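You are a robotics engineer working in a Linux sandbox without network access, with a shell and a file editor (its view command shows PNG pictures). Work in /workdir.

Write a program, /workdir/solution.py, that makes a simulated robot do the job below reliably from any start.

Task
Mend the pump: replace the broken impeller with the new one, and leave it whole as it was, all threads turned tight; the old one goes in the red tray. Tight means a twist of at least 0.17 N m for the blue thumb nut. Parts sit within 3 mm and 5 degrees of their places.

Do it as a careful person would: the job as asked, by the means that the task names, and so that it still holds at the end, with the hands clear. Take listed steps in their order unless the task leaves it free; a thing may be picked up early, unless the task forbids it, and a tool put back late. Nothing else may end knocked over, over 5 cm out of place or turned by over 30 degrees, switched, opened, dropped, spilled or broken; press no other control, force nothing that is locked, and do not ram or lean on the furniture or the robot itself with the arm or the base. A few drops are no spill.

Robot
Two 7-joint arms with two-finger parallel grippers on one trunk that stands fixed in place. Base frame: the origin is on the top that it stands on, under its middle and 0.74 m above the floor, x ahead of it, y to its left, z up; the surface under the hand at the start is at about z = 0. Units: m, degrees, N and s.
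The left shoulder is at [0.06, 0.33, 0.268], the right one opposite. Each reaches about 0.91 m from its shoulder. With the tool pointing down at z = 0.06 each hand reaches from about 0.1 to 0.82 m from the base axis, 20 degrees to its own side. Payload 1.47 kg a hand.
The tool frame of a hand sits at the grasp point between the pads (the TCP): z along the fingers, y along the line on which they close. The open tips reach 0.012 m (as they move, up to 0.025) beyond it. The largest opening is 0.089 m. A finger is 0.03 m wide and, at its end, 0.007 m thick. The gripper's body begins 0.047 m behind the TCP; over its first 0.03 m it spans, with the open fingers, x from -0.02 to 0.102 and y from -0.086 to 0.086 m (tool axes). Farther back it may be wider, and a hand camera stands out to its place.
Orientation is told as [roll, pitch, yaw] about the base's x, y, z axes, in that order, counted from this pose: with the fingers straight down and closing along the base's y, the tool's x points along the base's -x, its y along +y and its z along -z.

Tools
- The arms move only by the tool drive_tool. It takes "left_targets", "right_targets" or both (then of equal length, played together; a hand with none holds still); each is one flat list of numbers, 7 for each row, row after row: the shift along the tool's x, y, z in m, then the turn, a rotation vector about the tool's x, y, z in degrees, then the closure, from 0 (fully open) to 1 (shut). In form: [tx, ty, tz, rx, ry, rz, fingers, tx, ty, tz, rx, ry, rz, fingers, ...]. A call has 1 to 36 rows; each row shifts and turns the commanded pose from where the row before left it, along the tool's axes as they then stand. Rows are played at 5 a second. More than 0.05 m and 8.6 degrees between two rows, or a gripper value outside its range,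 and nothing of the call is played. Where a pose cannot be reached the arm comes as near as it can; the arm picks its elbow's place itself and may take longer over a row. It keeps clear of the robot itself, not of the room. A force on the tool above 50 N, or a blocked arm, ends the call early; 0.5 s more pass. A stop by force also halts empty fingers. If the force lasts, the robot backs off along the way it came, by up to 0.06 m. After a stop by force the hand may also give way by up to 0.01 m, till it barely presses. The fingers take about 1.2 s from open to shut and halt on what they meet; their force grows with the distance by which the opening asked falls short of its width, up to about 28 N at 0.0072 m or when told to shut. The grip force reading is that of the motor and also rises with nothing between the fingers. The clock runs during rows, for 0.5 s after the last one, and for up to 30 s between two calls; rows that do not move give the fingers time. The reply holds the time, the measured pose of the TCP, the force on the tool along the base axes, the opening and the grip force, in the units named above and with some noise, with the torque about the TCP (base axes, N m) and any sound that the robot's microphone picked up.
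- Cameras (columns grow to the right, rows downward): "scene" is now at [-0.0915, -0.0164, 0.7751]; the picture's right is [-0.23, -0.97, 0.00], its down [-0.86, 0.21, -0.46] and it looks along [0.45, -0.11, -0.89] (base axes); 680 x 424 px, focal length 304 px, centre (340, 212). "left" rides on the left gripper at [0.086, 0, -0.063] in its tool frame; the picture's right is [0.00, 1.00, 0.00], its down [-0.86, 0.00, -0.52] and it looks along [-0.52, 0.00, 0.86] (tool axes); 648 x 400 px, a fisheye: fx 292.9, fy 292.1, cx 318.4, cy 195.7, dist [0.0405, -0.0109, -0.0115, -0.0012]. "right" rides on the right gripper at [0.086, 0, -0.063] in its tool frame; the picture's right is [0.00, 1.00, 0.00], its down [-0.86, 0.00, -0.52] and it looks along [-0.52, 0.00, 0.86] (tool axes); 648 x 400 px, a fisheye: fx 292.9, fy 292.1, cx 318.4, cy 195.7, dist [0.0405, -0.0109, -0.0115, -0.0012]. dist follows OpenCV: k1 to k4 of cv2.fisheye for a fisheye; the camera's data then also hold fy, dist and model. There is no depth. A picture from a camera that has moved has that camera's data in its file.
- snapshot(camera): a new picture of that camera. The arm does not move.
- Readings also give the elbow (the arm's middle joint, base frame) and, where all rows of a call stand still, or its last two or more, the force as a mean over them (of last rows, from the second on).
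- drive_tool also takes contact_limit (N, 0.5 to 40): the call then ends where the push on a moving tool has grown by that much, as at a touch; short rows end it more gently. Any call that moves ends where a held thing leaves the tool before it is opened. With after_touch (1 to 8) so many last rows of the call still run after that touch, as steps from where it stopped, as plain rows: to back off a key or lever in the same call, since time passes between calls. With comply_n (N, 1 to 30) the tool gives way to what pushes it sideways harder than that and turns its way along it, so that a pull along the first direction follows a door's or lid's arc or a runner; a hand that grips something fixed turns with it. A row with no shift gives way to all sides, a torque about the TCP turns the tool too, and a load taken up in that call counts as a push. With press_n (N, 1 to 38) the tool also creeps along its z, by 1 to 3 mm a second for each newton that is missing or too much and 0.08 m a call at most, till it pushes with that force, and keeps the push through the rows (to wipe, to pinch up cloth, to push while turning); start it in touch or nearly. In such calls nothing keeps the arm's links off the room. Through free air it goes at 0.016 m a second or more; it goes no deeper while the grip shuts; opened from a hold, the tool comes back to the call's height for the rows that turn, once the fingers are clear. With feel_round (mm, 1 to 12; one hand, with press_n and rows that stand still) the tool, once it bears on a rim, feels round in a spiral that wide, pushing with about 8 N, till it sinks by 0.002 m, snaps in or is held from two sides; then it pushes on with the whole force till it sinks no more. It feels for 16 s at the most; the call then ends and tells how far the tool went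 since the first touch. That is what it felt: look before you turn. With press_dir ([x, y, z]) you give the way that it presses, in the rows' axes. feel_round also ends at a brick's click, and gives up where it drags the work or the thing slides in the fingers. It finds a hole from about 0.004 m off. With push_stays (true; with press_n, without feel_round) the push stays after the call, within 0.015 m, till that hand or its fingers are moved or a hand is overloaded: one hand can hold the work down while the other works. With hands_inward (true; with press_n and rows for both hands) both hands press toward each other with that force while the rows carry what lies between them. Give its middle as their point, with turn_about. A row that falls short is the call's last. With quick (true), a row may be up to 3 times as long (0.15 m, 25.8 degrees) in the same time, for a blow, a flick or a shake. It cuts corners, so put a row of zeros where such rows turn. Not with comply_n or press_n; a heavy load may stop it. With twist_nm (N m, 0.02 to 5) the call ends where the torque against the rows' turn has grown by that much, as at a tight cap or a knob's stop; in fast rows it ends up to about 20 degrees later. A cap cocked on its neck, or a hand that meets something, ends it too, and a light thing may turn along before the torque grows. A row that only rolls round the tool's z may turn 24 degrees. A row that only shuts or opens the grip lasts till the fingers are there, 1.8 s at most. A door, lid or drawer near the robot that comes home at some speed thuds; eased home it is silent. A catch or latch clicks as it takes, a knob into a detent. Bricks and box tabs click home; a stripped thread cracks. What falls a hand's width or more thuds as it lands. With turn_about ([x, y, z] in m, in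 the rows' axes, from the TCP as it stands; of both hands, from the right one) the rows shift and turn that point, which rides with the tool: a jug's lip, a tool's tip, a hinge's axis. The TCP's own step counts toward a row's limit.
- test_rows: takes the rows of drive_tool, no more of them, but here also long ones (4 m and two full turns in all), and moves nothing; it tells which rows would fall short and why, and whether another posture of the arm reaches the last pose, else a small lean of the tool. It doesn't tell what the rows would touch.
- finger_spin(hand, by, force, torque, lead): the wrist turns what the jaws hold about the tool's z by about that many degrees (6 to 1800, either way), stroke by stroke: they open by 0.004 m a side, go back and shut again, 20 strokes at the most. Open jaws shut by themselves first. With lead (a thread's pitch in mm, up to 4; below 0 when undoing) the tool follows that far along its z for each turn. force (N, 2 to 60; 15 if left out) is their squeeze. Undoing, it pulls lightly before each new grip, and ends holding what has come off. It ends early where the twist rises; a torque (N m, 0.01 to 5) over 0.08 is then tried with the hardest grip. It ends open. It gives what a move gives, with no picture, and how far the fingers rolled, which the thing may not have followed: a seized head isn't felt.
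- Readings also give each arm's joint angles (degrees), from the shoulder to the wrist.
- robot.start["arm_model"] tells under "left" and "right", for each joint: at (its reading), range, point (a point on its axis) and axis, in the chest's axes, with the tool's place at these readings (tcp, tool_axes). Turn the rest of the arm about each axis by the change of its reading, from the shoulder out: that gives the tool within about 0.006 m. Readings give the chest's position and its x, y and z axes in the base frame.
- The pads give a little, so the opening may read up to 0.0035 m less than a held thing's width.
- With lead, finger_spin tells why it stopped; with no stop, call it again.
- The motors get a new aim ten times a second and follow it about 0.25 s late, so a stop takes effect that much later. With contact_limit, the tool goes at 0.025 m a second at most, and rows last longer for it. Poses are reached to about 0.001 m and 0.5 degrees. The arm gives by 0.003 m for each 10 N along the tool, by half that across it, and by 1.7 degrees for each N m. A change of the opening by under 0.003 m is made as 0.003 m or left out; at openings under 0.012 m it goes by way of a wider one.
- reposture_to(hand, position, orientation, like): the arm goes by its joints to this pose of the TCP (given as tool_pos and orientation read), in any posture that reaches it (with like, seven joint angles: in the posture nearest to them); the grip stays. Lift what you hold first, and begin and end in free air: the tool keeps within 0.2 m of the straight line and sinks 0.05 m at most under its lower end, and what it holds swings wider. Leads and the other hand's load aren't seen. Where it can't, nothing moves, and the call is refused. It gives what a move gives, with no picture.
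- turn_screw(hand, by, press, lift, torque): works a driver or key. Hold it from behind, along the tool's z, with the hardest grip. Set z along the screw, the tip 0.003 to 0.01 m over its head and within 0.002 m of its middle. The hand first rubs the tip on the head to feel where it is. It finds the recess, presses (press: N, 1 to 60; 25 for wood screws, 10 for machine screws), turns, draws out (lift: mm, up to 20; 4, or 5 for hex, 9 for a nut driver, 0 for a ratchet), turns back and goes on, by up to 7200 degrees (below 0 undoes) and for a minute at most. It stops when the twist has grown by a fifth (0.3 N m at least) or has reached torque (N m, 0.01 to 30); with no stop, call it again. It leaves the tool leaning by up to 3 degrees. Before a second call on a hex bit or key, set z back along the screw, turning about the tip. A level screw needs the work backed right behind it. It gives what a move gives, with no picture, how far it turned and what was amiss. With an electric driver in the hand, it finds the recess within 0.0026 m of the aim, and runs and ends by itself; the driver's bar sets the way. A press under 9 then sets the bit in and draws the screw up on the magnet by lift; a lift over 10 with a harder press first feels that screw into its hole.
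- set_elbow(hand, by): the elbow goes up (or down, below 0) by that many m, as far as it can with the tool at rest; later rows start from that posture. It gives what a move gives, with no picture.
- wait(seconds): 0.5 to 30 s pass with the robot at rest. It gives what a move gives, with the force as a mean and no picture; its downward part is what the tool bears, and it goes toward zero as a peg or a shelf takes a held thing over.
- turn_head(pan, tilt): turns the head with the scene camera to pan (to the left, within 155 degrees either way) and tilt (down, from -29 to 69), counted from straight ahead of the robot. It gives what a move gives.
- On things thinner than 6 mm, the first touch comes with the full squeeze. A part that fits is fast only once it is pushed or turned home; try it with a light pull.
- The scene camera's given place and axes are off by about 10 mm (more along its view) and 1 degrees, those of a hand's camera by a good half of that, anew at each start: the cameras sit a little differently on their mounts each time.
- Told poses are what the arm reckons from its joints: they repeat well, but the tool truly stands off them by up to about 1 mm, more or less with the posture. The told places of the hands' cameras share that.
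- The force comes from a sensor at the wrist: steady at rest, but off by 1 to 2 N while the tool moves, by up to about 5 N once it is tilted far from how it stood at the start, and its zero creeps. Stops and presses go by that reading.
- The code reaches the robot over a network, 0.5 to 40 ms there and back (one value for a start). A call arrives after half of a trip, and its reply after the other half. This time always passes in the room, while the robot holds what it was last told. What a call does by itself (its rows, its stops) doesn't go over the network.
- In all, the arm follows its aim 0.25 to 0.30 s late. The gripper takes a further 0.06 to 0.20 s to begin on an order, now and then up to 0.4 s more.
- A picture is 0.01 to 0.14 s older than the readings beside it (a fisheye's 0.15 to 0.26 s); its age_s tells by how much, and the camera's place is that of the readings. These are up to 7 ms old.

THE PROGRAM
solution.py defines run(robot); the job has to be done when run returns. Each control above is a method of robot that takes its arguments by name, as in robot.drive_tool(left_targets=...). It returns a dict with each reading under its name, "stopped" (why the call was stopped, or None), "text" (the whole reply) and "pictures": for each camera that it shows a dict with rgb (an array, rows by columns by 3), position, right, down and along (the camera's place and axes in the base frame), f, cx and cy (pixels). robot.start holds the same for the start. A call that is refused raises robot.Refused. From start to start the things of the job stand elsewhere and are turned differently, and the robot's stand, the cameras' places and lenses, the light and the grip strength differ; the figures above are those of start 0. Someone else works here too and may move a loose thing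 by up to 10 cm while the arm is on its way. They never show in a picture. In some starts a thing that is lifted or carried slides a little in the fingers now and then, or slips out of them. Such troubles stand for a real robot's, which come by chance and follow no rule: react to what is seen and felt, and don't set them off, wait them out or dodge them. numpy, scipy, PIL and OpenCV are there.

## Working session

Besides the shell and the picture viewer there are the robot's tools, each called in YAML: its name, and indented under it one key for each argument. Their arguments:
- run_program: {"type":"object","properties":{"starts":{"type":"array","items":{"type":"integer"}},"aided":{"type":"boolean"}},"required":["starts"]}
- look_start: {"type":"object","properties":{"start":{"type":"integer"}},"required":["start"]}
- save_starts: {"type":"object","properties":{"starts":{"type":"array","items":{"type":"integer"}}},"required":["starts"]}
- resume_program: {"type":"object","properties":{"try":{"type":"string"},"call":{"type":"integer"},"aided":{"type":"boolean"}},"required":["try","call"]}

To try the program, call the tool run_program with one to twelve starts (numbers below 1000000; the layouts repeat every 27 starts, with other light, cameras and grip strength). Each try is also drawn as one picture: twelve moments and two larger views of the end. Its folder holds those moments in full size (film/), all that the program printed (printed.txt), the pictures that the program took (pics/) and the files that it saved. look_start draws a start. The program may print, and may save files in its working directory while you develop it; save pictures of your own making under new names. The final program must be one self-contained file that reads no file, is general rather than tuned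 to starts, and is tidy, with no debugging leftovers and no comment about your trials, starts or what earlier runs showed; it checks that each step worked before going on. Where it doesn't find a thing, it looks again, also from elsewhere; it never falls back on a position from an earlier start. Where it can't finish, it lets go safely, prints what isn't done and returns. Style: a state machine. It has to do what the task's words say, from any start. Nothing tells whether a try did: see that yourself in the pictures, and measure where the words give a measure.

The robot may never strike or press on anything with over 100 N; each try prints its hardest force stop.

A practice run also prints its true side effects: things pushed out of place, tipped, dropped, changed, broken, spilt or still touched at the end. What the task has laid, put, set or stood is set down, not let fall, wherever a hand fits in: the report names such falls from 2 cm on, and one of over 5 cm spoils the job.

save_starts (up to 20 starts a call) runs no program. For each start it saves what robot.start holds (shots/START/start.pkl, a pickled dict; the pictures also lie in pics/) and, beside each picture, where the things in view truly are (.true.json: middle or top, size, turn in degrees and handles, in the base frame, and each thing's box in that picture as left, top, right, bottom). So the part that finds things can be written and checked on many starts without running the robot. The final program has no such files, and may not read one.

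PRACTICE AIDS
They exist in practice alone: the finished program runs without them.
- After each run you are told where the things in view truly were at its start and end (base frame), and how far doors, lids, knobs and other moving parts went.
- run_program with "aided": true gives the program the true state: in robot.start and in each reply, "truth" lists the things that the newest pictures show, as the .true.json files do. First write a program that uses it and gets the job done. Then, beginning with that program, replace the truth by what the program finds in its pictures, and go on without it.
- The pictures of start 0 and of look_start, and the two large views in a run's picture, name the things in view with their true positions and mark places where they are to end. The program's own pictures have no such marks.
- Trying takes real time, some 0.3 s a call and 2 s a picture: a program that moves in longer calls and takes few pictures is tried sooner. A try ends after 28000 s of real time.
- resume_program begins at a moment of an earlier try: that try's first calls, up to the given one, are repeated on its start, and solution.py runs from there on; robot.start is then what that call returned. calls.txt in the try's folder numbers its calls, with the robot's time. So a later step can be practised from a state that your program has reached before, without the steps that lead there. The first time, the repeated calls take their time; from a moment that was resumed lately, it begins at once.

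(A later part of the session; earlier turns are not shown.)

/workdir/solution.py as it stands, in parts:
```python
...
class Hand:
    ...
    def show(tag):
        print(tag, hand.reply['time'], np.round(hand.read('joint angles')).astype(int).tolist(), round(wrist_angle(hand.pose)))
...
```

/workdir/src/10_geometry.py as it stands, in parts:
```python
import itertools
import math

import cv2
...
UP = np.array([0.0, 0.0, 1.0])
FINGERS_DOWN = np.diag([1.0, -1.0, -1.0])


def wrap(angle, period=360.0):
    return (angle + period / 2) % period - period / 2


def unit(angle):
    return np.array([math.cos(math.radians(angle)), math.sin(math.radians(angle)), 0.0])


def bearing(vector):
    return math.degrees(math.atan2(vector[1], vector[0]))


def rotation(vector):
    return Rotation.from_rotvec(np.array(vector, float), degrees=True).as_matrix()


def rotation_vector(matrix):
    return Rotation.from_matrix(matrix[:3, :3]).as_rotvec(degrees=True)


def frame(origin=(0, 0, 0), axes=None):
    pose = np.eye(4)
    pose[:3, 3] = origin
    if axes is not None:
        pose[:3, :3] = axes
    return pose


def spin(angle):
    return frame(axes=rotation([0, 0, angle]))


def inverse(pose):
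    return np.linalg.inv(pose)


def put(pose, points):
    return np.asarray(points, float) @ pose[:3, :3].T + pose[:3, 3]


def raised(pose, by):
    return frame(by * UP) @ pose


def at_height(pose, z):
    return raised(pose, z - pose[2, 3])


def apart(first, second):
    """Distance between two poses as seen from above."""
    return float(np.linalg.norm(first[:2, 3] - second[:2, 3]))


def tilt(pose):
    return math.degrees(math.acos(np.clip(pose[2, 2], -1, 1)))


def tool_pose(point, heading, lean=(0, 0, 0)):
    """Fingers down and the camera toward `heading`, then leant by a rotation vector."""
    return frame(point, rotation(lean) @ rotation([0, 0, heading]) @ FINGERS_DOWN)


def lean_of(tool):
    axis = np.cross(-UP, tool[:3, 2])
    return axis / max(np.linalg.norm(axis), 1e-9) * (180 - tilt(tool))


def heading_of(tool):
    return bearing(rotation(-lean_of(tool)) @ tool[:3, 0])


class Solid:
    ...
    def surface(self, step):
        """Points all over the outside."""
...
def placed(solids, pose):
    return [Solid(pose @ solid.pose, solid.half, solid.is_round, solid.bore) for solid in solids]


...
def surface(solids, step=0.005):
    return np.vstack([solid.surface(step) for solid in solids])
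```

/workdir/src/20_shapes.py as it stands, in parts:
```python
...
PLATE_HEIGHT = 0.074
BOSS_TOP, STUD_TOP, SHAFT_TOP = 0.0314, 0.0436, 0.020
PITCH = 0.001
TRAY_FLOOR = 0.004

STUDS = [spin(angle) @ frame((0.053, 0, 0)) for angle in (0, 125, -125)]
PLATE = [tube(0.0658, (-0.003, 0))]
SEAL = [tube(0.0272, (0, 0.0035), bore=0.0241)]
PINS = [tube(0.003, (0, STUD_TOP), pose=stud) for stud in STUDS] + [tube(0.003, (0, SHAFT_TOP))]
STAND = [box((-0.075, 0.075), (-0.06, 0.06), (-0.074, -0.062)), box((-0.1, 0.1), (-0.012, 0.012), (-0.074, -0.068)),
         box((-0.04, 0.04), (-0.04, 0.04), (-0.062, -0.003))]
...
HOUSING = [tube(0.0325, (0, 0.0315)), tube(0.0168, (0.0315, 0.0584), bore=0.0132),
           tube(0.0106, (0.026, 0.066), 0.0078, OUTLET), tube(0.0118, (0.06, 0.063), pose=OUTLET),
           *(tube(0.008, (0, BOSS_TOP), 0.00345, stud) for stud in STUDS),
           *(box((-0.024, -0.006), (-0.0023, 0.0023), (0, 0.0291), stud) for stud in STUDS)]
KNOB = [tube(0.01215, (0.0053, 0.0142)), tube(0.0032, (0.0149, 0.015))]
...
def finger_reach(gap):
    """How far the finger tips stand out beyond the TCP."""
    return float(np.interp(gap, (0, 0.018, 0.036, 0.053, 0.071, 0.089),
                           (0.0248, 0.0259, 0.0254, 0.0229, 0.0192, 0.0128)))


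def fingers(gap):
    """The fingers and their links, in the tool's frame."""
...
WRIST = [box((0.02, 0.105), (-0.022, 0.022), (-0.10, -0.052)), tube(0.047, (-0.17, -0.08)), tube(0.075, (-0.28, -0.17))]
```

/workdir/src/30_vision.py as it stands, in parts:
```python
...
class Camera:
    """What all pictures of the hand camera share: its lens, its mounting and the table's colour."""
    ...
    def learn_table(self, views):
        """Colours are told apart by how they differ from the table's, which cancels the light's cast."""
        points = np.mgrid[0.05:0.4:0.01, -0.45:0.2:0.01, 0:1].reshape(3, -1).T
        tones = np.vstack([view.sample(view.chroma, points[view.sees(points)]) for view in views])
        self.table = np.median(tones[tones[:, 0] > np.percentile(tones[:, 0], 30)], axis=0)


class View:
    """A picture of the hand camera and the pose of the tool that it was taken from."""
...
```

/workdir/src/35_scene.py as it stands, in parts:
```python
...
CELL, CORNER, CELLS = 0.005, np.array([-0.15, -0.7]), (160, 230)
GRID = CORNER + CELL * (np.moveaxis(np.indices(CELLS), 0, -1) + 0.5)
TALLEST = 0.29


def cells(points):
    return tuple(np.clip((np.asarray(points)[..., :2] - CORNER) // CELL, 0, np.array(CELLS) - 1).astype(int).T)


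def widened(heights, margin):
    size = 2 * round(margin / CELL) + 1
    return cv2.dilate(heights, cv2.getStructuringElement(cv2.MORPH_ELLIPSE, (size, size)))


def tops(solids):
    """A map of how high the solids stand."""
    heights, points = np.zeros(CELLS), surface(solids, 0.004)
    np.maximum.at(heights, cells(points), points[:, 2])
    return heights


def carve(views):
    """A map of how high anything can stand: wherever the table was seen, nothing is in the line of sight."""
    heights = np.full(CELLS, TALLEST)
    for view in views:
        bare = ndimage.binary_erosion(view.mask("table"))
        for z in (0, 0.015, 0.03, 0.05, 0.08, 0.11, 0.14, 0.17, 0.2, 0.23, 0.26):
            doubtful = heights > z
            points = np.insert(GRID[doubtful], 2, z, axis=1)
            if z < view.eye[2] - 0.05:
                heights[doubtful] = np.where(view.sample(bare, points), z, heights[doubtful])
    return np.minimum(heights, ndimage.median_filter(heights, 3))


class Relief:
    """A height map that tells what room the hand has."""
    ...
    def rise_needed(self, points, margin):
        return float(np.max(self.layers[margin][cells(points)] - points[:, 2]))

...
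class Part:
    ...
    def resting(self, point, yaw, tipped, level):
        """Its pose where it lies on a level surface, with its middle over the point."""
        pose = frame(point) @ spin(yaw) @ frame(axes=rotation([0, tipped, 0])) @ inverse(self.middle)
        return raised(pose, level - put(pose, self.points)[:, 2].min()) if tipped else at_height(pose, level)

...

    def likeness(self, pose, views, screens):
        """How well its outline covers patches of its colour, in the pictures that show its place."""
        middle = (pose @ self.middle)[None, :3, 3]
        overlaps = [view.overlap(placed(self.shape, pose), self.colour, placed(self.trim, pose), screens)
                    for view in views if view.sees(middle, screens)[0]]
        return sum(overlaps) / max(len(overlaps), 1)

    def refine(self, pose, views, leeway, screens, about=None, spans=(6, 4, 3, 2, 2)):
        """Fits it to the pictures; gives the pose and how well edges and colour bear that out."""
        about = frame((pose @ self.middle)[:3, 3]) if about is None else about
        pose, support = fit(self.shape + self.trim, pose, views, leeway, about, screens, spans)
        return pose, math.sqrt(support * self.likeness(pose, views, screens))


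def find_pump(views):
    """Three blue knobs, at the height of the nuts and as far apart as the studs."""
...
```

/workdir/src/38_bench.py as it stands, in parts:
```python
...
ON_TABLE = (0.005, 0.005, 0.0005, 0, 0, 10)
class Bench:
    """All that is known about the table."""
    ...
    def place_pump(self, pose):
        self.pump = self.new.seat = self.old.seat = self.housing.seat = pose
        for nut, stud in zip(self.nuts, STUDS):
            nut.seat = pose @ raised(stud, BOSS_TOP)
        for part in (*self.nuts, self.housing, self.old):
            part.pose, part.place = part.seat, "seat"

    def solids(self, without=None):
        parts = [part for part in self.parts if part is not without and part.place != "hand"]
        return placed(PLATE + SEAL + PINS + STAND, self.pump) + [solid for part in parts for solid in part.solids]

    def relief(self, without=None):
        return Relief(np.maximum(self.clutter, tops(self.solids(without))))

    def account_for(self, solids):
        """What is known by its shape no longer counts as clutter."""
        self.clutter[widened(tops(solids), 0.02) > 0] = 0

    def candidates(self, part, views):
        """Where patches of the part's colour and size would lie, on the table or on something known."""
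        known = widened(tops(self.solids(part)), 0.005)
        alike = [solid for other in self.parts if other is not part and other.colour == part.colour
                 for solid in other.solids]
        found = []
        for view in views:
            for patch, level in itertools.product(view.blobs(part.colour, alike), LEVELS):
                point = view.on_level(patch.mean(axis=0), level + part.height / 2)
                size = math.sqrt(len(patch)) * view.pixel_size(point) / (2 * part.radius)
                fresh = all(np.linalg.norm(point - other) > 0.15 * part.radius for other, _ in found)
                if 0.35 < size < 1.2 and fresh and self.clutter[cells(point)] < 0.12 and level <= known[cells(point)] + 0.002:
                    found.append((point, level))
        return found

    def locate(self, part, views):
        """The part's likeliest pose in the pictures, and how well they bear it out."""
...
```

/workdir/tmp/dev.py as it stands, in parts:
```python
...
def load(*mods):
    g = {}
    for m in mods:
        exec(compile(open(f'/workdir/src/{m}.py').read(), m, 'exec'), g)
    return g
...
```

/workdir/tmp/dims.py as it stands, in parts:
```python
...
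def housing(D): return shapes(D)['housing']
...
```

```bash
cd /workdir && cat > src/40_hand.py <<'E'


# ---------------------------------------------------------------- the arm

SHOULDER, MAST = np.array([0.06, -0.33, 0.0]), np.zeros(3)
POSTURE = [60, -10, 0, 135, 0, 55]
WIDEST = 0.089
SQUEEZE = 0.008  # by how much the opening asked falls short of a part's width, for the full grip


class Trouble(Exception):
    """A step has not worked out."""


def outward(point):
    return bearing(point - SHOULDER)


def wrist_angle(tool):
    """The last joint's angle: zero where the camera points away from the shoulder."""
    return wrap(outward(tool[:3, 3]) - heading_of(tool))


def upright_tool(point, wrist):
    return tool_pose(point, outward(point) - wrist)


def leg(start, end, step=0.045, turn=8.0, roll=None):
    """Poses along a straight line, rolling the way that keeps the wrist within its range."""
    if roll is None:
        roll = wrap(outward(end[:3, 3]) - outward(start[:3, 3])) + wrist_angle(start) - wrist_angle(end)
    shift, lean = end[:3, 3] - start[:3, 3], lean_of(end) - lean_of(start)
    count = math.ceil(max(np.linalg.norm(shift) / step, (abs(roll) + np.linalg.norm(lean)) / turn, 1) - 1e-6)
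    return [tool_pose(start[:3, 3] + share * shift, heading_of(start) + share * roll, lean_of(start) + share * lean)
            for share in np.arange(1, count + 1) / count]


def course(start, end):
    """Like a leg, but bent round the arm's own base and the mast."""
    poses = leg(start, end, step=0.03)
    for post in (frame(SHOULDER), frame(MAST)):
        berth = min(0.19, apart(start, post), apart(end, post))
        for pose in poses:
            pose[:2, 3] = post[:2, 3] + (pose - post)[:2, 3] * max(1, berth / apart(pose, post))
    return [start, *poses]


class Hand:
    """One arm, with the pose and the opening that it was last told."""

    def __init__(self, robot, side):
        self.robot, self.side, self.reply = robot, side, robot.start
        self.aim, self.opening = self.pose, WIDEST

    def read(self, name):
        return self.reply[f"{self.side}_{name}"]

    @property
    def pose(self):
        axes = Rotation.from_euler("xyz", self.read("orientation"), degrees=True).as_matrix()
        return tool_pose(self.read("tool_pos"), 180, rotation_vector(axes))

    @property
    def gap(self):
        return self.read("finger_gap")

    def rows(self, poses, openings):
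        numbers = []
        for before, pose, opening in zip([self.aim] + poses, poses, openings):
            step = inverse(before) @ pose
            numbers += [*step[:3, 3], *rotation_vector(step), np.clip(1 - opening / WIDEST, 0, 1)]
        return {f"{self.side}_targets": [round(float(number), 7) for number in numbers]}

    def play(self, poses, opening=None, **limit):
        """Drives through the poses; tells whether the force or twist given as a limit ended that early."""
        openings = np.broadcast_to(self.opening if opening is None else opening, len(poses))
        for first in range(0, len(poses), 36):
            batch = slice(first, first + 36)
            self.reply = self.robot.drive_tool(**self.rows(poses[batch], openings[batch]), **limit)
            self.aim, self.opening = poses[batch][-1], float(openings[batch][-1])
            stopped, miss = self.reply["stopped"], inverse(self.aim) @ self.pose
            if stopped or np.linalg.norm(miss[:3, 3]) > 0.008 or np.linalg.norm(rotation_vector(miss)) > 4:
                self.aim = self.pose
                if limit and stopped and "asked" in stopped:
                    return True
                raise Trouble(stopped or "the arm falls short of its aim")
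        return False

    def path(self, goals, **pace):
        poses = [self.aim]
        for goal in goals:
            poses += leg(poses[-1], goal, **pace)
        return poses[1:]

    def move(self, *goals, opening=None):
        self.play(self.path(goals), opening)

    def touch(self, goal, force=5.0, step=0.002):
        """Moves slowly toward the goal; tells whether something was met on the way."""
        return self.play(self.path([goal], step=step), contact_limit=force)

    def settle(self, goal):
        """Works off the small error that friction in the joints leaves."""
        self.move(goal)
        for _ in range(4):
            if apart(self.pose, goal) > 0.0002:
                self.aim = frame((self.pose - goal)[:3, 3] * (1, 1, 0)) @ goal
                self.move(goal)

    def set_fingers(self, opening):
        self.play([self.aim], opening)

    def rest(self):
        self.reply = self.robot.wait(seconds=0.5)

    def reaches(self, *goals):
        poses = self.path(goals, step=0.15, turn=45)
        text = self.robot.test_rows(**self.rows(poses, [self.opening] * len(poses)))["text"]
        return "every row is in reach" in text

    def call(self, name, **arguments):
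        """One of the robot's own controls that moves this hand."""
        self.reply = getattr(self.robot, name)(hand=self.side, **arguments)
        self.aim = self.pose

    def reposture(self, goal):
        angles = Rotation.from_matrix(goal[:3, :3] @ tool_pose((0, 0, 0), 180)[:3, :3].T).as_euler("xyz", degrees=True)
        self.call("reposture_to", position=goal[:3, 3].tolist(), orientation=angles.tolist(),
                  like=[*POSTURE, wrist_angle(goal)])
E
grep -rh -o "Stopped[^.]*\.\|stopped[^.]*\." runs/0*/printed.txt | cut -c1-200 | sort | uniq -c | sort -rn | head; grep -rh "twist\|left the tool\|was asked" runs/0*/printed.txt | cut -c1-260 | head -12
```

```text
stopped stopped in row 21 (left hand): the force on the tool changed by as much as was asked; the commanded pose now lies on the row's line, as far along as the tool got
stopped stopped in row 15 (left hand): the force on the tool changed by as much as was asked; the commanded pose now lies on the row's line, as far along as the tool got
stopped stopped in row 11 (left hand): the force on the tool changed by as much as was asked; the commanded pose now lies on the row's line, as far along as the tool got
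stopped stopped in row 10 (left hand): the force on the tool changed by as much as was asked; the commanded pose now lies on the row's line, as far along as the tool got
stopped stopped in row 9 (left hand): the force on the tool changed by as much as was asked; the commanded pose now lies on the row's line, as far along as the tool got
stopped stopped in row 9 (left hand): the force on the tool changed by as much as was asked; the commanded pose now lies on the row's line, as far along as the tool got
stopped stopped in row 8 (left hand): the force on the tool changed by as much as was asked; the commanded pose now lies on the row's line, as far along as the tool got
stopped stopped in row 9 (left hand): the force on the tool changed by as much as was asked; the commanded pose now lies on the row's line, as far along as the tool got
stopped stopped in row 9 (left hand): the force on the tool changed by as much as was asked; the commanded pose now lies on the row's line, as far along as the tool got
   | time: 44.8 | left_tool_pos: [0.4009, 0.2195, 0.0248] | left_orientation: [0.0, 0.0, 0.2] | left_force: [-0.5, 0.2, 0.4] | left_ft_torque: [-0.03, -0.04, 0.0] | left_finger_gap: 0.0 | left_grip_force: 22.8 | left_joint angles: [40.2, 4.9, -21.5, 152.1, 4.6
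stopped stopped in row 10 (right hand): the force on the tool changed by as much as was asked; the commanded pose now lies on the row's line, as far along as the tool got
stopped stopped in row 4 (right hand): the held thing left the tool; the commanded pose is now the measured one
```

```bash
cd /workdir && python3 - <<'E'
p='src/40_hand.py'; s=open(p).read()
old=s[s.index('    def play('):s.index('    def path(')]
new='''    def play(self, poses, opening=None, **limit):
        """Drives through the poses; tells whether the force or twist given as a limit ended that early."""
        openings = np.broadcast_to(self.opening if opening is None else opening, len(poses))
        for first in range(0, len(poses), 36):
            batch, start = slice(first, first + 36), self.aim
            self.reply = self.robot.drive_tool(**self.rows(poses[batch], openings[batch]), **limit)
            self.aim, self.opening = poses[batch][-1], float(openings[batch][-1])
            stopped = self.reply["stopped"]
            if stopped and "as far along as the tool got" in stopped:
                self.aim = on_line([start, *poses[batch]], self.pose)
            elif stopped or np.linalg.norm(difference(self.aim, self.pose)) > 8:
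                self.aim, stopped = self.pose, stopped or "the arm falls short of its aim"
            if stopped and limit and "asked" in stopped:
                return True
            if stopped:
                raise Trouble(stopped)
        return False

'''
s=s.replace(old,new)
s=s.replace('''class Hand:''','''def difference(start, end):
    """The step from one pose to another, in millimetres and degrees."""
    step = inverse(start) @ end
    return np.array([*step[:3, 3] * 1000, *rotation_vector(step)])


def on_line(poses, pose):
    """The pose that lies nearest to the given one on a path of like steps."""
    near = min(poses, key=lambda other: np.linalg.norm(difference(other, pose)))
    step = difference(poses[-2], poses[-1])
    rest = step * (difference(near, pose) @ step) / (step @ step + 1e-9)
    return near @ frame(rest[:3] / 1000, rotation(rest[3:]))


class Hand:''')
open(p,'w').write(s)

p='src/35_scene.py'; s=open(p).read()
s=s.replace('''    def likeness(''','''    def grips(self):
        """Tool poses that close across it, upright or pitched about the line on which they close."""
        centre = put(self.pose, (self.tips + 0.008) * UP)
        lowest = self.pose[2, 3] + self.tips
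        headings = bearing(self.pose[:, 0]) + np.arange(0, 360, 90 if self.period == 90 else 15)
        grips = []
        for heading, pitch in itertools.product(headings, PITCHES):
            tool = tool_pose(centre, heading, pitch * unit(heading + 90))
            beyond = (centre[2] - lowest - 0.015 * abs(tool[2, 0])) / -tool[2, 2]
            grips.append(tool @ frame((beyond - finger_reach(self.width)) * UP))
        return grips

    def likeness(''')
s=s.replace("TALLEST = 0.29\n","TALLEST = 0.29\nPITCHES = (0, 10, -10, 18, -18)\n")
open(p,'w').write(s)

p='src/20_shapes.py'; s=open(p).read()
s=s.replace("BOSS_TOP, STUD_TOP, SHAFT_TOP = 0.0314, 0.0436, 0.020\nPITCH = 0.001\n","BOSS_TOP, STUD_TOP, SHAFT_TOP = 0.0314, 0.0436, 0.020\nTHREAD, PITCH = 0.0064, 0.001\n")
s=s.rstrip('\n')+'''


@functools.cache
def hand_points(millimetres_open):
    return surface(fingers(millimetres_open / 1000) + WRIST, 0.01)
'''
open(p,'w').write(s)
p='src/10_geometry.py'; s=open(p).read()
s=s.replace("import itertools\nimport math\n","import enum\nimport functools\nimport itertools\nimport math\n")
s=s.replace("FINGERS_DOWN = np.diag([1.0, -1.0, -1.0])\n","FINGERS_DOWN = np.diag([1.0, -1.0, -1.0])\nSHOULDER, MAST = np.array([0.06, -0.33, 0.0]), np.zeros(3)\n")
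open(p,'w').write(s)
p='src/40_hand.py'; s=open(p).read()
s=s.replace("SHOULDER, MAST = np.array([0.06, -0.33, 0.0]), np.zeros(3)\n","")
open(p,'w').write(s)

p='src/38_bench.py'; s=open(p).read()
old=s[s.index('    def solids('):s.index('    def account_for(')]
new='''    def solids(self, without=None):
        fixed = [] if self.pump is None else placed(PLATE + SEAL + PINS + STAND, self.pump)
        parts = [part for part in self.parts if part is not without and part.place != "hand"]
        return fixed + [solid for part in parts for solid in part.solids]

    def heights(self, without=None):
        return np.maximum(self.clutter, tops(self.solids(without)))

    def relief(self, without=None):
        """The arm keeps clear of the robot by itself, so only the feet of that count here."""
        own = (distances(SHOULDER) < 0.11) | (distances(MAST) < 0.11) | (GRID[..., 0] < 0)
        return Relief(np.maximum(np.minimum(self.clutter, np.where(own, 0.02, TALLEST)), tops(self.solids(without))))

    def parking(self, part, near):
        """Bare spots on the table that leave room round the part, the nearest first."""
        heights = self.heights(part)
        room = np.minimum(CELL * ndimage.distance_transform_edt(heights < 0.005) - part.radius,
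                          CELL * ndimage.distance_transform_edt(heights < 0.045) - 0.045)
        awkward = np.maximum(0.26 - distances(SHOULDER), 0) + np.maximum(0.19 - distances(MAST), 0)
        cost = np.where(room > 0.012, distances(near) + 3 * awkward + 3 * np.maximum(0.035 - room, 0), np.inf)
        for _ in range(5):
            if np.isfinite(cost).any():
                spot = np.append(GRID[np.unravel_index(cost.argmin(), CELLS)], 0)
                cost[distances(spot) < 0.06] = np.inf
                yield spot

'''
s=s.replace(old,new); open(p,'w').write(s)
p='src/35_scene.py'; s=open(p).read()
s=s.replace('''def widened(''','''def distances(point):
    return np.linalg.norm(GRID - point[:2], axis=-1)


def widened(''')
s=s.replace("heights, points = np.zeros(CELLS), surface(solids, 0.004)\n    np.maximum.at(heights, cells(points), points[:, 2])\n",
"heights = np.zeros(CELLS)\n    for solid in solids:\n        points = solid.surface(0.004)\n        np.maximum.at(heights, cells(points), points[:, 2])\n")
s=s.replace('''def carve(views):
    """A map of how high anything can stand: wherever the table was seen, nothing is in the line of sight."""
    heights = np.full(CELLS, TALLEST)
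''','''def carve(heights, views):
    """Lowers a map of how high anything can stand: where the table is seen, nothing is in the line of sight."""
    heights = heights.copy()
''')
open(p,'w').write(s)
E
cat > src/50_mechanic.py <<'E'


# ---------------------------------------------------------------- looking, fetching and setting down

CLEARANCE = 0.015
HOVER = 0.05
SURE = 0.6
LOOKOUTS = [tool_pose((0.36, -0.38, 0.36), 0), tool_pose((0.36, -0.14, 0.36), 0), tool_pose((0.30, 0.06, 0.36), 40)]
CALIBRATION = [(-120, 0.04, 0.2), (-60, -0.05, 0.17), (0, 0.05, 0.2), (0, -0.05, 0.17),
               (60, 0.05, 0.17), (120, -0.04, 0.2), (120, 0.04, 0.17)]  # wrist angle, sideways, height
IN_HAND = (0.0004, 0.0006, 0.004, 0.3, 3, 2)
NUDGES = [(0, 0), (0.0007, 0), (-0.0007, 0), (0, 0.0007), (0, -0.0007), (0.0014, 0), (-0.0014, 0)]


def strain(tool):
    """How awkward a pose is for the arm."""
    wrist = abs(wrist_angle(tool))
    return (wrist / 120) ** 4 + np.linalg.norm(lean_of(tool)) / 4 if wrist < 152 else math.inf


class Mechanic:
    """What the right hand can do with the things on the bench."""

    def __init__(self, robot, bench):
        self.robot, self.bench, self.hand = robot, bench, Hand(robot, "right")
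        self.camera = Camera(robot.start["pictures"]["right"], self.hand.pose)
        self.load, self.hold = None, None  # the part in the fingers, and its pose in the tool's frame

    # -------- moving

    def outline(self, opening):
        return hand_points(round(1000 * opening))

    def route(self, goal, relief):
        """Straight up, across at no more height than is needed, and straight down."""
        points = self.outline(self.hand.opening)
        if self.load:
            points = np.vstack([points, put(self.hold, self.load.points)])
        poses = course(self.hand.aim, goal)
        needed = ndimage.maximum_filter([pose[2, 3] + max(relief.rise_needed(put(pose, points), 0.02) + CLEARANCE, 0)
                                         for pose in poses], 3)
        heights = np.minimum(np.maximum.accumulate(needed), np.maximum.accumulate(needed[::-1])[::-1])
        return [at_height(pose, z) for pose, z in zip(poses, heights)]

    def travel(self, goal):
        across = self.route(goal, self.bench.relief())
        self.hand.move(across[0], *across, across[-1], goal)

    def choose(self, options, opening, without=None, extra_cost=lambda tool: 0):
        """The best of some tool poses: with room round it, easy on the wrist, and in reach."""
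        relief, ranked = self.bench.relief(without), []
        for tool in options:
            room = relief.room(put(tool, self.outline(opening)))
            roll = abs(wrist_angle(tool) - wrist_angle(self.hand.aim))
            cost = strain(tool) + extra_cost(tool) + roll / 180 + 0.02 / (max(room, 0) + 0.005)
            if room >= 0 and cost < math.inf:
                ranked.append((cost, tool))
        for _, tool in sorted(ranked, key=lambda option: option[0]):
            across = self.route(tool, relief)
            if self.hand.reaches(*across[:-1:3], across[-1], tool):
                return tool
        return None

    # -------- looking

    def look(self):
        self.hand.rest()
        picture = self.robot.snapshot(camera="right")["pictures"]["right"]
        view = View(self.camera, picture, self.hand.pose, self.hand.gap)
        if self.bench.pump is not None:
            self.bench.clutter = carve(self.bench.clutter, [view])
        return view

    def look_at(self, point, heights, unlike=None):
        """A picture from above the point, if there is a way to take one; `unlike` is a heading to keep away from."""
        headings = range(0, 360, 15)
        if unlike is not None:
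            headings = [heading for heading in headings if 55 < abs(wrap(heading - unlike)) < 125]
        for height in heights:
            tools = [tool_pose(point + height * UP - back * unit(heading), heading)
                     for heading in headings for back in (0, -0.04)]
            tool = self.choose(tools, self.hand.opening, extra_cost=lambda tool: 20 * apart(tool, frame(point)))
            if tool is not None:
                self.travel(tool)
                return [self.look()]
        return []

    def look_round(self):
        views = []
        for lookout in LOOKOUTS:
            self.travel(lookout)
            views.append(self.look())
        return views

    def measure_pump(self, guess, views):
        """Pictures from all round the pump give its pose and the camera's true mounting together."""
        centre, away = at_height(guess, 0)[:3, 3], outward(guess[:3, 3])
        self.travel(tool_pose(centre + 0.34 * UP, away))
        views = [*views, self.look()]
        for wrist, sideways, height in CALIBRATION:
            tool = tool_pose(centre + sideways * unit(away - wrist + 90) + height * UP, away - wrist)
            if self.hand.reaches(tool):
                self.hand.move(tool)
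                views.append(self.look())
        knobs = [solid for stud in STUDS for solid in placed(KNOB, raised(stud, BOSS_TOP))]
        leeway, mount = (0.02, 0.02, 0, 0, 0, 8), (0.006, 0.006, 0.006, 0.8, 0.8, 0.8)
        pose, _ = fit(knobs[::2], guess, views, leeway, spans=(45, 30, 15, 8), mount_leeway=mount, match=View.match_knobs)
        pose, support = fit(PLATE + HOUSING + knobs, pose, views, leeway, mount_leeway=mount)
        if support < SURE:
            raise Trouble("the pump does not look as it should")
        return pose, views

    def recognise(self, part, views):
        """Whether the part is where it is thought to be; if so, its pose is made exact."""
        pose, score = part.refine(part.pose, views, ON_TABLE, self.bench.solids(part), spans=(8, 5, 3, 2, 2))
        if score > SURE:
            part.pose = pose
        return score > SURE

    def spot(self, part, views):
        """Whether the pictures show the part anywhere; if so, that is its pose."""
        pose, score = self.bench.locate(part, views)
        if score > SURE:
            part.pose, part.place = pose, "table"
        return score > SURE

    def search(self, part):
        """Looks for a part where it was last seen, and then all over the table."""
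        last_seen = self.bench.pump if part.pose is None else part.pose
        part.pose, part.place, views = None, "astray", []
        centre = at_height(last_seen, 0)[:3, 3]
        for point in [centre, centre] + [centre + 0.12 * unit(angle) for angle in range(0, 360, 90)]:
            views += self.look_at(point, (0.22, 0.3), heading_of(views[-1].tool) if len(views) == 1 else None)
            if len(views) > 1 and self.spot(part, views):
                return
        if not self.spot(part, views + self.look_round()):
            raise Trouble(f"the {part.name} is not to be found")

    # -------- fetching

    def grasp(self, part):
        self.hand.set_fingers(part.width - SQUEEZE)
        if not -0.004 < self.hand.gap - part.width < 0.003:
            self.hand.set_fingers(part.width + 0.016)
            raise Trouble(f"the fingers have not closed on the {part.name}")

    def take(self, part):
        """Counts a grasped part as the load; the jaws have drawn it to their middle."""
        self.load, self.hold, part.place = part, inverse(self.hand.pose) @ part.pose, "hand"
        self.hold[1, 3] -= put(self.hold, (part.tips + 0.008) * UP)[1]

    def grip_for(self, part, opening):
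        def strain_at_seat(tool):
            return strain(part.seat @ inverse(part.pose) @ tool) if part.period == 360 else 0

        grip = self.choose(part.grips(), opening, part, strain_at_seat)
        if grip is None:
            raise Trouble(f"there is no room to take hold of the {part.name}")
        return inverse(part.pose) @ grip

    def approach(self, part, opening):
        """Brings the open fingers round a loose part, looking on the way; tells whether it is still there."""
        grip = self.grip_for(part, opening)
        top = at_height(part.pose, (part.pose @ grip)[2, 3])[:3, 3]
        views = self.look_at(top, (HOVER, 0.1, 0.16), unlike=heading_of(part.pose @ grip))
        if views and not self.recognise(part, views):
            return False
        self.travel(raised(part.pose @ grip, HOVER))
        if not self.recognise(part, views + [self.look()]):
            return False
        measured = part.pose
        self.hand.move(raised(measured @ grip, HOVER))
        if self.hand.touch(measured @ grip, step=0.005) and self.hand.aim[2, 3] > (measured @ grip)[2, 3] + 0.002:
            return False
        self.hand.settle(at_height(measured @ grip, self.hand.aim[2, 3]))
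        there = self.recognise(part, [self.look()]) and apart(part.pose, measured) < 0.0025
        part.pose = measured
        return there

    def pick_up(self, part):
        opening = part.width + 0.016
        self.hand.set_fingers(opening)
        if part.place == "seat":
            grip = part.pose @ self.grip_for(part, opening)
            self.travel(raised(grip, 0.03))
            if self.hand.touch(grip, step=0.005) and self.hand.aim[2, 3] > grip[2, 3] + 0.002:
                raise Trouble(f"something is in the way of the {part.name}")
            self.hand.settle(at_height(grip, self.hand.aim[2, 3]))
        elif part.pose is None or not self.approach(part, opening):
            self.search(part)
            if not self.approach(part, opening):
                raise Trouble(f"the {part.name} is not where it was seen")
        self.grasp(part)
        self.take(part)

    def draw_off(self, height):
        """Lifts the load straight off its pins."""
        if self.hand.touch(raised(self.hand.aim, height), force=12, step=0.005):
            raise Trouble(f"the {self.load.name} does not come off")

    def check_hold(self):
        """Measures how the load now sits in the fingers."""
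        view, part = self.look(), self.load
        pose = view.tool @ self.hold
        about = tool_pose(put(pose, (part.tips + 0.008) * UP), heading_of(view.tool))
        fits = [part.refine(raised(pose, -slid), [view], IN_HAND, self.bench.solids(), about, (5, 3, 2, 2))
                for slid in (0, 0.003, 0.006, 0.009)]
        pose, score = max(fits, key=lambda fitted: fitted[1])
        if score < 0.5:
            raise Trouble(f"the {part.name} does not sit well in the fingers")
        self.hold = inverse(view.tool) @ pose

    # -------- setting down

    def release(self, place):
        part = self.load
        part.pose, part.place, self.load = self.hand.pose @ self.hold, place, None
        self.hand.set_fingers(part.width + 0.016)
        self.hand.move(raised(self.hand.aim, 0.035))

    def landings(self, spots, level, pitches=(0,)):
        """Tool poses at which the load stands on the level, over one of the spots."""
        part, poses = self.load, []
        for spot, yaw, pitch in itertools.product(spots, range(0, 360, 15), pitches):
            pose = part.resting(spot, yaw, 0, level)
            pivot = frame((pose @ part.middle)[:3, 3])
            pose = pivot @ frame(axes=rotation(pitch * (pose @ inverse(self.hold))[:3, 1])) @ inverse(pivot) @ pose
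            poses.append(raised(pose, level - put(pose, part.points)[:, 2].min()) @ inverse(self.hold))
        return poses

    def lower(self, tool, place):
        """Lowers the load from above the pose until it bears on something, and lets go."""
        self.hand.move(raised(tool, 0.014))
        met = self.hand.touch(raised(tool, -0.006), force=3.5)
        if not met or self.hand.aim[2, 3] > tool[2, 3] + 0.012:
            raise Trouble(f"the {self.load.name} finds no footing")
        self.hold = inverse(self.hand.pose) @ at_height(self.hand.pose @ self.hold, (tool @ self.hold)[2, 3])
        self.release(place)

    def park(self):
        part = self.load
        for spot in self.bench.parking(part, self.hand.aim[:3, 3]):
            tool = self.choose(self.landings([spot], 0), part.width + 0.016)
            if tool is not None:
                self.travel(raised(tool, 0.014))
                return self.lower(tool, "table")
        raise Trouble(f"there is no room to set the {part.name} down")

    def lay_in_tray(self):
        tray = self.bench.tray
        spots = put(tray.pose, [(0, 0, 0), (0.025, 0, 0), (-0.025, 0, 0)])
        tool = self.choose(self.landings(spots, TRAY_FLOOR, PITCHES), self.load.width + 0.016,
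                           extra_cost=lambda tool: 20 * apart(tool @ self.hold, tray.pose))
        if tool is None:
            raise Trouble("the tray is out of reach")
        self.travel(raised(tool, 0.04))
        if not self.recognise(tray, [self.look()]):
            tray.place = "astray"
            raise Trouble("the tray is not where it was seen")
        self.lower(tool, "tray")

    def insert(self, entry, rest=0.0):
        """Lowers the load over the pins, which it meets `entry` above its seat, to `rest` above it."""
        part = self.load
        tool = self.choose([part.seat @ spin(yaw) @ inverse(self.hold) for yaw in range(0, 360, part.period or 15)],
                           part.width + 0.012)
        if tool is None:
            raise Trouble(f"the {part.name} cannot be brought to its seat")
        seat = tool @ self.hold
        self.travel(raised(tool, entry + CLEARANCE))
        for ahead, aside in NUDGES:
            self.check_hold()
            tool = frame(tool[:3, :2] @ (ahead, aside)) @ seat @ inverse(self.hold)
            self.hand.settle(raised(tool, entry + 0.003))
            self.hand.touch(raised(tool, rest - 0.002))
            if (self.hand.pose @ self.hold)[2, 3] - seat[2, 3] < rest + 0.002:
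                return
            self.hand.move(raised(tool, entry + 0.008))
        raise Trouble(f"the {part.name} does not go onto its seat")
E
cat > src/55_threads.py <<'E'


# ---------------------------------------------------------------- the threads

SWEEPS = [(-144, 144), (-144, 96), (-96, 144), (-96, 96), (-144, 48), (-48, 144), (-48, 48)]
NUT_OPENING = 0.034
SNUG, TIGHT = 0.1, 0.22  # N m


class Spanner:
    """Turns one thumb nut on its stud, stroke by stroke. A growing wrist angle tightens it."""

    def __init__(self, mechanic, nut):
        self.mechanic, self.hand, self.nut = mechanic, mechanic.hand, nut
        self.low, self.high = next((sweep for sweep in SWEEPS if self.has_room(*sweep)), (0, 0))
        if self.low == self.high:
            raise Trouble("there is no room to turn the nut")

    def tool(self, wrist, height=None):
        """The grip on the nut where it now is, or at some height above its seat."""
        nut = self.nut
        point = nut.seat[:3, 3] + (self.height if height is None else height) * UP
        return upright_tool(point + (nut.tips + finger_reach(nut.width)) * UP, wrist)

    def has_room(self, low, high):
        tools, relief = [self.tool(wrist, 0) for wrist in range(low, high + 1, 24)], self.mechanic.bench.relief()
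        return (all(relief.rise_needed(put(tool, surface(WRIST, 0.02)), 0.01) < 0 for tool in tools)
                and self.hand.reaches(raised(tools[0], 0.05), *tools[::2], tools[-1]))

    @property
    def height(self):
        return self.nut.pose[2, 3] - self.nut.seat[2, 3]

    def follow(self, turned):
        """Keeps track of the nut's height."""
        self.nut.pose = raised(self.nut.seat, np.clip(self.height - PITCH * turned / 360, 0, THREAD))

    def take_hold(self, wrist, squeeze=SQUEEZE):
        """Opens the fingers, rolls to the wrist angle and grips the nut."""
        start, end = self.tool(wrist_angle(self.hand.aim)), self.tool(wrist)
        if apart(self.hand.aim, start) > 0.003 or self.hand.aim[2, 3] > start[2, 3] + 0.012:
            self.hand.set_fingers(NUT_OPENING + 0.006)
            self.mechanic.travel(raised(end, 0.03))
            if self.hand.touch(end, step=0.005) and self.hand.aim[2, 3] > end[2, 3] + 0.002:
                raise Trouble("something is in the way of the nut")
            self.hand.settle(end)
        else:
            self.hand.play([self.hand.aim] + leg(self.hand.aim, start) + leg(start, end, turn=24), NUT_OPENING)
        self.unloaded = self.hand.read("force")[2]
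        self.mechanic.grasp(self.nut)

    def turn(self, wrist, pace=24, **limit):
        """Rolls to the wrist angle, following the thread; tells whether the twist rose to the limit."""
        start, before = self.hand.aim, wrist_angle(self.hand.aim)
        end = raised(start @ spin(wrist - before), PITCH * (before - wrist) / 360)
        stopped = self.hand.play(leg(start, end, turn=pace), **limit)
        self.follow(wrist_angle(self.hand.aim) - before)
        return stopped

    def is_free(self):
        """Tries the nut with a light pull."""
        self.hand.play([raised(self.hand.aim, 0.0025)] * 3)
        return self.hand.read("force")[2] - self.unloaded > -2.5

    def unscrew(self):
        """Ends holding the nut, which has left the thread."""
        for _ in range(math.ceil(2 * 360 * THREAD / PITCH / (self.high - self.low))):
            self.take_hold(self.high)
            self.turn(self.low)
            hold = inverse(self.hand.pose) @ self.nut.pose
            if self.is_free():
                self.nut.pose = self.hand.pose @ hold
                return self.mechanic.take(self.nut)
        raise Trouble("the nut does not come off its thread")

    def run_down(self):
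        """Turns the nut until it bears on the housing."""
        for _ in range(math.ceil(1.5 * 360 * THREAD / PITCH / (self.high - self.low))):
            if self.turn(self.high, twist_nm=SNUG):
                return
            self.take_hold(self.low)
        raise Trouble("the nut does not take the thread")

    def tighten(self):
        for _ in range(3):
            self.take_hold(self.low)
            self.turn(self.low + 90, pace=2.5, twist_nm=TIGHT)
            if abs(self.hand.read("ft_torque")[2]) >= TIGHT - 0.02:
                return
        raise Trouble("the nut does not get tight")

    def let_go(self):
        self.hand.set_fingers(NUT_OPENING + 0.006)
        self.hand.move(raised(self.hand.aim, 0.035))
E
cat > src/60_job.py <<'E'


# ---------------------------------------------------------------- the job

class State(enum.Enum):
    READY_ARMS = "getting the arms ready"
    SURVEY = "finding the things"
    REMOVE_NUTS = "taking the nuts off"
    REMOVE_HOUSING = "taking the housing off"
    SCRAP_OLD = "putting the old impeller in the tray"
    FIT_NEW = "fitting the new impeller"
    FIT_HOUSING = "putting the housing back"
    FIT_NUTS = "putting the nuts back"
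    TIGHTEN = "tightening the nuts"
    WITHDRAW = "withdrawing"
    DONE = "done"


class Job:
    """The state machine. Each state does one piece of work, checks it, and names the next state."""

    def __init__(self, robot):
        self.robot, self.bench = robot, Bench()
        self.mechanic = Mechanic(robot, self.bench)
        self.hand = self.mechanic.hand

    def run(self):
        state = State.READY_ARMS
        while state is not State.DONE:
            state = getattr(self, state.name.lower())()

    def ready_arms(self):
        for hand, goal in ((Hand(self.robot, "left"), (0.26, 0.30, 0.50)), (self.hand, (0.36, -0.33, 0.40))):
            above = at_height(hand.aim, max(hand.aim[2, 3], 0.38))
            hand.play(leg(hand.aim, above, roll=0) + leg(above, tool_pose(goal, 180), roll=0))
        self.hand.reposture(raised(LOOKOUTS[0], 0.02))
        return State.SURVEY

    def survey(self):
        mechanic, bench = self.mechanic, self.bench
        views = mechanic.look_round()
        mechanic.camera.learn_table(views)
        guess = find_pump(views)
        if guess is None:
            raise Trouble("the pump is not to be found")
        pose, views = mechanic.measure_pump(guess, views)
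        bench.place_pump(pose)
        bench.clutter = carve(bench.clutter, views)
        bench.account_for(bench.solids())
        for part in (bench.new, bench.tray):
            if not mechanic.spot(part, views):
                mechanic.search(part)
            bench.account_for(part.solids)
        return State.REMOVE_NUTS

    def remove_nuts(self):
        for nut in self.bench.nuts:
            if nut.place == "seat":
                Spanner(self.mechanic, nut).unscrew()
                self.mechanic.draw_off(STUD_TOP - BOSS_TOP - THREAD)
                self.mechanic.park()
                return State.REMOVE_NUTS
        return State.REMOVE_HOUSING

    def remove_housing(self):
        self.mechanic.pick_up(self.bench.housing)
        self.mechanic.draw_off(STUD_TOP + 0.002)
        self.mechanic.park()
        return State.SCRAP_OLD

    def scrap_old(self):
        self.mechanic.pick_up(self.bench.old)
        self.mechanic.draw_off(SHAFT_TOP + 0.002)
        self.mechanic.lay_in_tray()
        return State.FIT_NEW

    def fit_new(self):
        self.mechanic.pick_up(self.bench.new)
        self.mechanic.insert(SHAFT_TOP)
        self.mechanic.release("seat")
        return State.FIT_HOUSING

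    def fit_housing(self):
        self.mechanic.pick_up(self.bench.housing)
        self.mechanic.insert(STUD_TOP)
        self.mechanic.release("seat")
        return State.FIT_NUTS

    def fit_nuts(self):
        for nut in self.bench.nuts:
            if nut.place != "seat":
                self.mechanic.pick_up(nut)
                self.mechanic.insert(STUD_TOP - BOSS_TOP, THREAD)
                nut.pose, nut.place, self.mechanic.load = raised(nut.seat, THREAD), "seat", None
                spanner = Spanner(self.mechanic, nut)
                spanner.run_down()
                spanner.let_go()
                return State.FIT_NUTS
        return State.TIGHTEN

    def tighten(self):
        for nut in self.bench.nuts:
            spanner = Spanner(self.mechanic, nut)
            spanner.tighten()
            spanner.let_go()
        return State.WITHDRAW

    def withdraw(self):
        self.hand.move(at_height(self.hand.aim, 0.33))
        return State.DONE


def run(robot):
    Job(robot).run()
E
cat > src/90_debug.py <<'E'


# ================= DEV ONLY
import pickle, time, traceback
np.set_printoptions(precision=2, suppress=True, linewidth=250)
_log = open('log.txt', 'w'); _pics = []; _S = dict(t=0, truth={})
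def L(*a):
    print(f"{_S['t']:6.1f}", *a, file=_log, flush=True)
def _mm(p): return np.round(np.asarray(p)[:3, 3] * 1000, 1).tolist() if np.ndim(p) == 2 else np.round(np.asarray(p) * 1000, 1).tolist()
def _P(p): return f"{_mm(p)} yaw{bearing(p[:, 0]):.1f} tilt{tilt(p):.1f}"
def _T(p): return f"{_mm(p)} w{wrist_angle(p):.0f} lean{np.round(lean_of(p)[:2], 1).tolist()}"
class Spy:
    def __init__(s, r): s.r = r; s.start = r.start; s.Refused = r.Refused; s.n = 0
    def __getattr__(s, name):
        def call(**k):
            s.n += 1
            rep = getattr(s.r, name)(**k)
            _S['t'] = rep.get('time', _S['t']) or _S['t']; _S['n'] = s.n
            if name == 'snapshot':
                _S['pic'] = rep['pictures'].get('right'); _S['truth'] = rep.get('truth')
            elif name == 'test_rows':
                if 'every row is in reach' not in rep['text']: L('   test_rows', rep['text'][:110].replace('\n', ' '))
            elif name != 'wait':
                o = {a: b for a, b in k.items() if 'targets' not in a and a not in ('position', 'orientation', 'like')}
                L(f"   #{s.n} {name[:5]}", len(k.get('right_targets', [])) // 7, o or '', _mm(rep['right_tool_pos']), rep['right_orientation'], 'F', rep['right_force'], 'Tz', rep['right_ft_torque'][2], 'gap', rep['right_finger_gap'], 'J7', rep['right_joint angles'][6], (rep['stopped'] or '')[:150], [l for l in rep['text'].split('\n') if 'sound' in l.lower()] or '')
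            return rep
        return call
def _wrap(cls, name, show):
    f = getattr(cls, name)
    def g(self, *a, **k):
        try: r = f(self, *a, **k)
        except Trouble as e:
            L(f'!! {name}:', e); raise
        t = show(self, a, r)
        if t is not None: L(name, t)
        return r
    setattr(cls, name, g)
def _truth(part, pose):
    t = _S['truth']
    if not t or pose is None: return ''
    t = t['things'] if isinstance(t, dict) else t
    key = {'nut': 'blue thumb nut', 'housing': 'pump housing', 'old impeller': 'broken impeller', 'new impeller': 'new impeller', 'tray': 'red tray'}[part.name]
    c = [o for o in t if o['name'] == key and 'centre' in o]
    if not c: return 'truth none'
    mid = (pose @ part.middle)[:3, 3] - (0.003 * pose[:3, 0] if key == 'pump housing' else 0)
    o = min(c, key=lambda o: np.linalg.norm(mid - o['centre']))
    return f"err{_mm(mid - o['centre'])} ttilt {o['tilt']} tyaw {o['yaw']}"
def _look(s, a, v):
    _pics.append(dict(pic=_S['pic'], tool=v.tool, gap=s.hand.gap, truth=_S['truth'], t=_S['t'], n=_S['n'], mount=s.camera.mount.copy(), table=s.camera.table, hold=s.hold if s.load else None, load=s.load and s.load.name,
                      pump=s.bench.pump, parts=[(p.pose, p.place) for p in s.bench.parts], clutter=s.bench.clutter.astype(np.float16)))
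    return f'{len(_pics) - 1} {_T(v.tool)}'
_wrap(Mechanic, 'look', _look)
_wrap(Mechanic, 'choose', lambda s, a, r: None if r is None and L('choose none') else r is not None and _T(r))
_wrap(Mechanic, 'measure_pump', lambda s, a, r: _P(r[0]))
_wrap(Mechanic, 'check_hold', lambda s, a, r: f"{_mm(s.hold)} {np.round(rotation_vector(s.hold @ spin(-bearing(s.hold[:, 0]) * -1) @ frame(axes=FINGERS_DOWN)), 1)[:2]} {_truth(s.load, s.hand.pose @ s.hold)}")
_wrap(Mechanic, 'take', lambda s, a, r: f"{a[0].name} {_mm(s.hold)}")
_wrap(Mechanic, 'release', lambda s, a, r: a[0])
_wrap(Mechanic, 'insert', lambda s, a, r: 'ok')
_wrap(Mechanic, 'search', lambda s, a, r: f'{a[0].name} {_P(a[0].pose)}')
_wrap(Part, 'refine', lambda s, a, r: f'{s.name} n{len(a[1])} score {r[1]:.2f} {_P(r[0])} {_truth(s, r[0])}')
for _st in State:
    if hasattr(Job, _st.name.lower()): _wrap(Job, _st.name.lower(), lambda s, a, r: f"-> {r.name} call {_S['n']}")
def run(robot):
    try:
        Job(Spy(robot)).run()
    except Exception:
        L(traceback.format_exc()); print('EXC at', _S['t'], traceback.format_exc()[-300:])
    print('end', _S['t'])
    pickle.dump(_pics, open('log.pkl', 'wb'))
E
cat > build.sh <<'E'
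#!/bin/sh
cd /workdir
if [ "$1" = final ]; then cat src/[1-8]*.py > solution.py; else cat src/[1-9]*.py > solution.py; fi
python3 -c "import solution" && wc -l solution.py
E
chmod +x build.sh; ./build.sh
```

```text
1346 solution.py
```

run_program:
  starts: [1,3]
  aided: true

```text
start 1: the program ran to its end; ended at 380 s after 217 calls; force stops 0; side effects: pump impeller worn is still touched; picture: runs/017_start1/film.png
truly, at the start (base frame, m): new impeller middle [0.206, -0.24, 0.012], turned 46.0 degrees; pump housing middle [0.26, 0.053, 0.103], turned -90.0 degrees; blue thumb nut middle [0.26, -0.003, 0.113], turned -90.0 degrees; blue thumb nut middle [0.303, 0.081, 0.113], turned -90.0 degrees; blue thumb nut middle [0.217, 0.08, 0.113], turned -90.0 degrees; broken impeller middle [0.26, 0.05, 0.086], turned -90.0 degrees; red tray inside top [0.247, -0.373, 0.004], turned -72.0 degrees; pump leaflet middle [0.465, -0.267, 0.133], turned -93.0 degrees; red tray middle [0.247, -0.373, 0.013], turned -72.0 degrees
truly, at the end (base frame, m): new impeller middle [0.206, -0.24, 0.012], turned 46.0 degrees; pump housing middle [0.433, 0.05, 0.029], turned -105.0 degrees; blue thumb nut middle [0.257, -0.098, 0.008], turned -31.0 degrees; blue thumb nut middle [0.373, 0.147, 0.008], turned -101.0 degrees; blue thumb nut middle [0.149, 0.149, 0.008], turned -22.0 degrees; broken impeller middle [0.247, -0.373, 0.052], turned -177.0 degrees; red tray inside top [0.247, -0.373, 0.004], turned -72.0 degrees; red tray middle [0.247, -0.373, 0.013], turned -72.0 degrees; pump leaflet middle [0.465, -0.267, 0.133], turned -93.0 degrees
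EXC at 379.8 aised(tool, 0.014))
    ~~~~~~~~~~~~~~^^^^^^^^^^^^^^^^^^^^^
  File "solution.py", line 757, in move
    self.play(self.path(goals), opening)
    ~~~~~~~~~^^^^^^^^^^^^^^^^^^^^^^^^^^^
  File "solution.py", line 747, in play
    raise Trouble(stopped)
<run_path>.Trouble: the arm falls short of its aim

end 379.8

start 3: the program ran to its end; ended at 436 s after 253 calls; force stops 0; side effects: none; picture: runs/017_start3/film.png
truly, at the start (base frame, m): new impeller middle [0.261, -0.184, 0.012], turned -11.0 degrees; pump housing middle [0.147, -0.062, 0.103], turned -45.0 degrees; blue thumb nut middle [0.186, -0.101, 0.113], turned -45.0 degrees; blue thumb nut middle [0.158, -0.011, 0.113], turned -45.0 degrees; blue thumb nut middle [0.096, -0.073, 0.113], turned -45.0 degrees; broken impeller middle [0.148, -0.064, 0.086], turned -45.0 degrees; red tray inside top [0.36, -0.446, 0.004], turned -58.0 degrees; pump leaflet middle [0.487, -0.081, 0.133], turned -56.0 degrees; red tray middle [0.36, -0.446, 0.013], turned -58.0 degrees
truly, at the end (base frame, m): new impeller middle [0.148, -0.063, 0.086], turned 45.0 degrees; pump housing middle [0.095, 0.168, 0.029], turned -15.0 degrees; blue thumb nut middle [0.288, -0.119, 0.008], turned 9.0 degrees; blue thumb nut middle [0.173, 0.082, 0.008], turned -26.0 degrees; blue thumb nut middle [0.223, 0.058, 0.008], turned -16.0 degrees; broken impeller middle [0.36, -0.448, 0.016], turned -136.0 degrees; red tray inside top [0.36, -0.446, 0.004], turned -58.0 degrees; pencil case middle [0.079, 0.468, 0.03], turned -38.0 degrees
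EXC at 436.2 l)
    ~~~~~~~~~~~~~~^^^^^^^^^^^^^^^^^^^^^^^^^^^^^^^^^^^^^^
  File "solution.py", line 757, in move
    self.play(self.path(goals), opening)
    ~~~~~~~~~^^^^^^^^^^^^^^^^^^^^^^^^^^^
  File "solution.py", line 747, in play
    raise Trouble(stopped)
<run_path>.Trouble: the arm falls short of its aim

end 436.2
```

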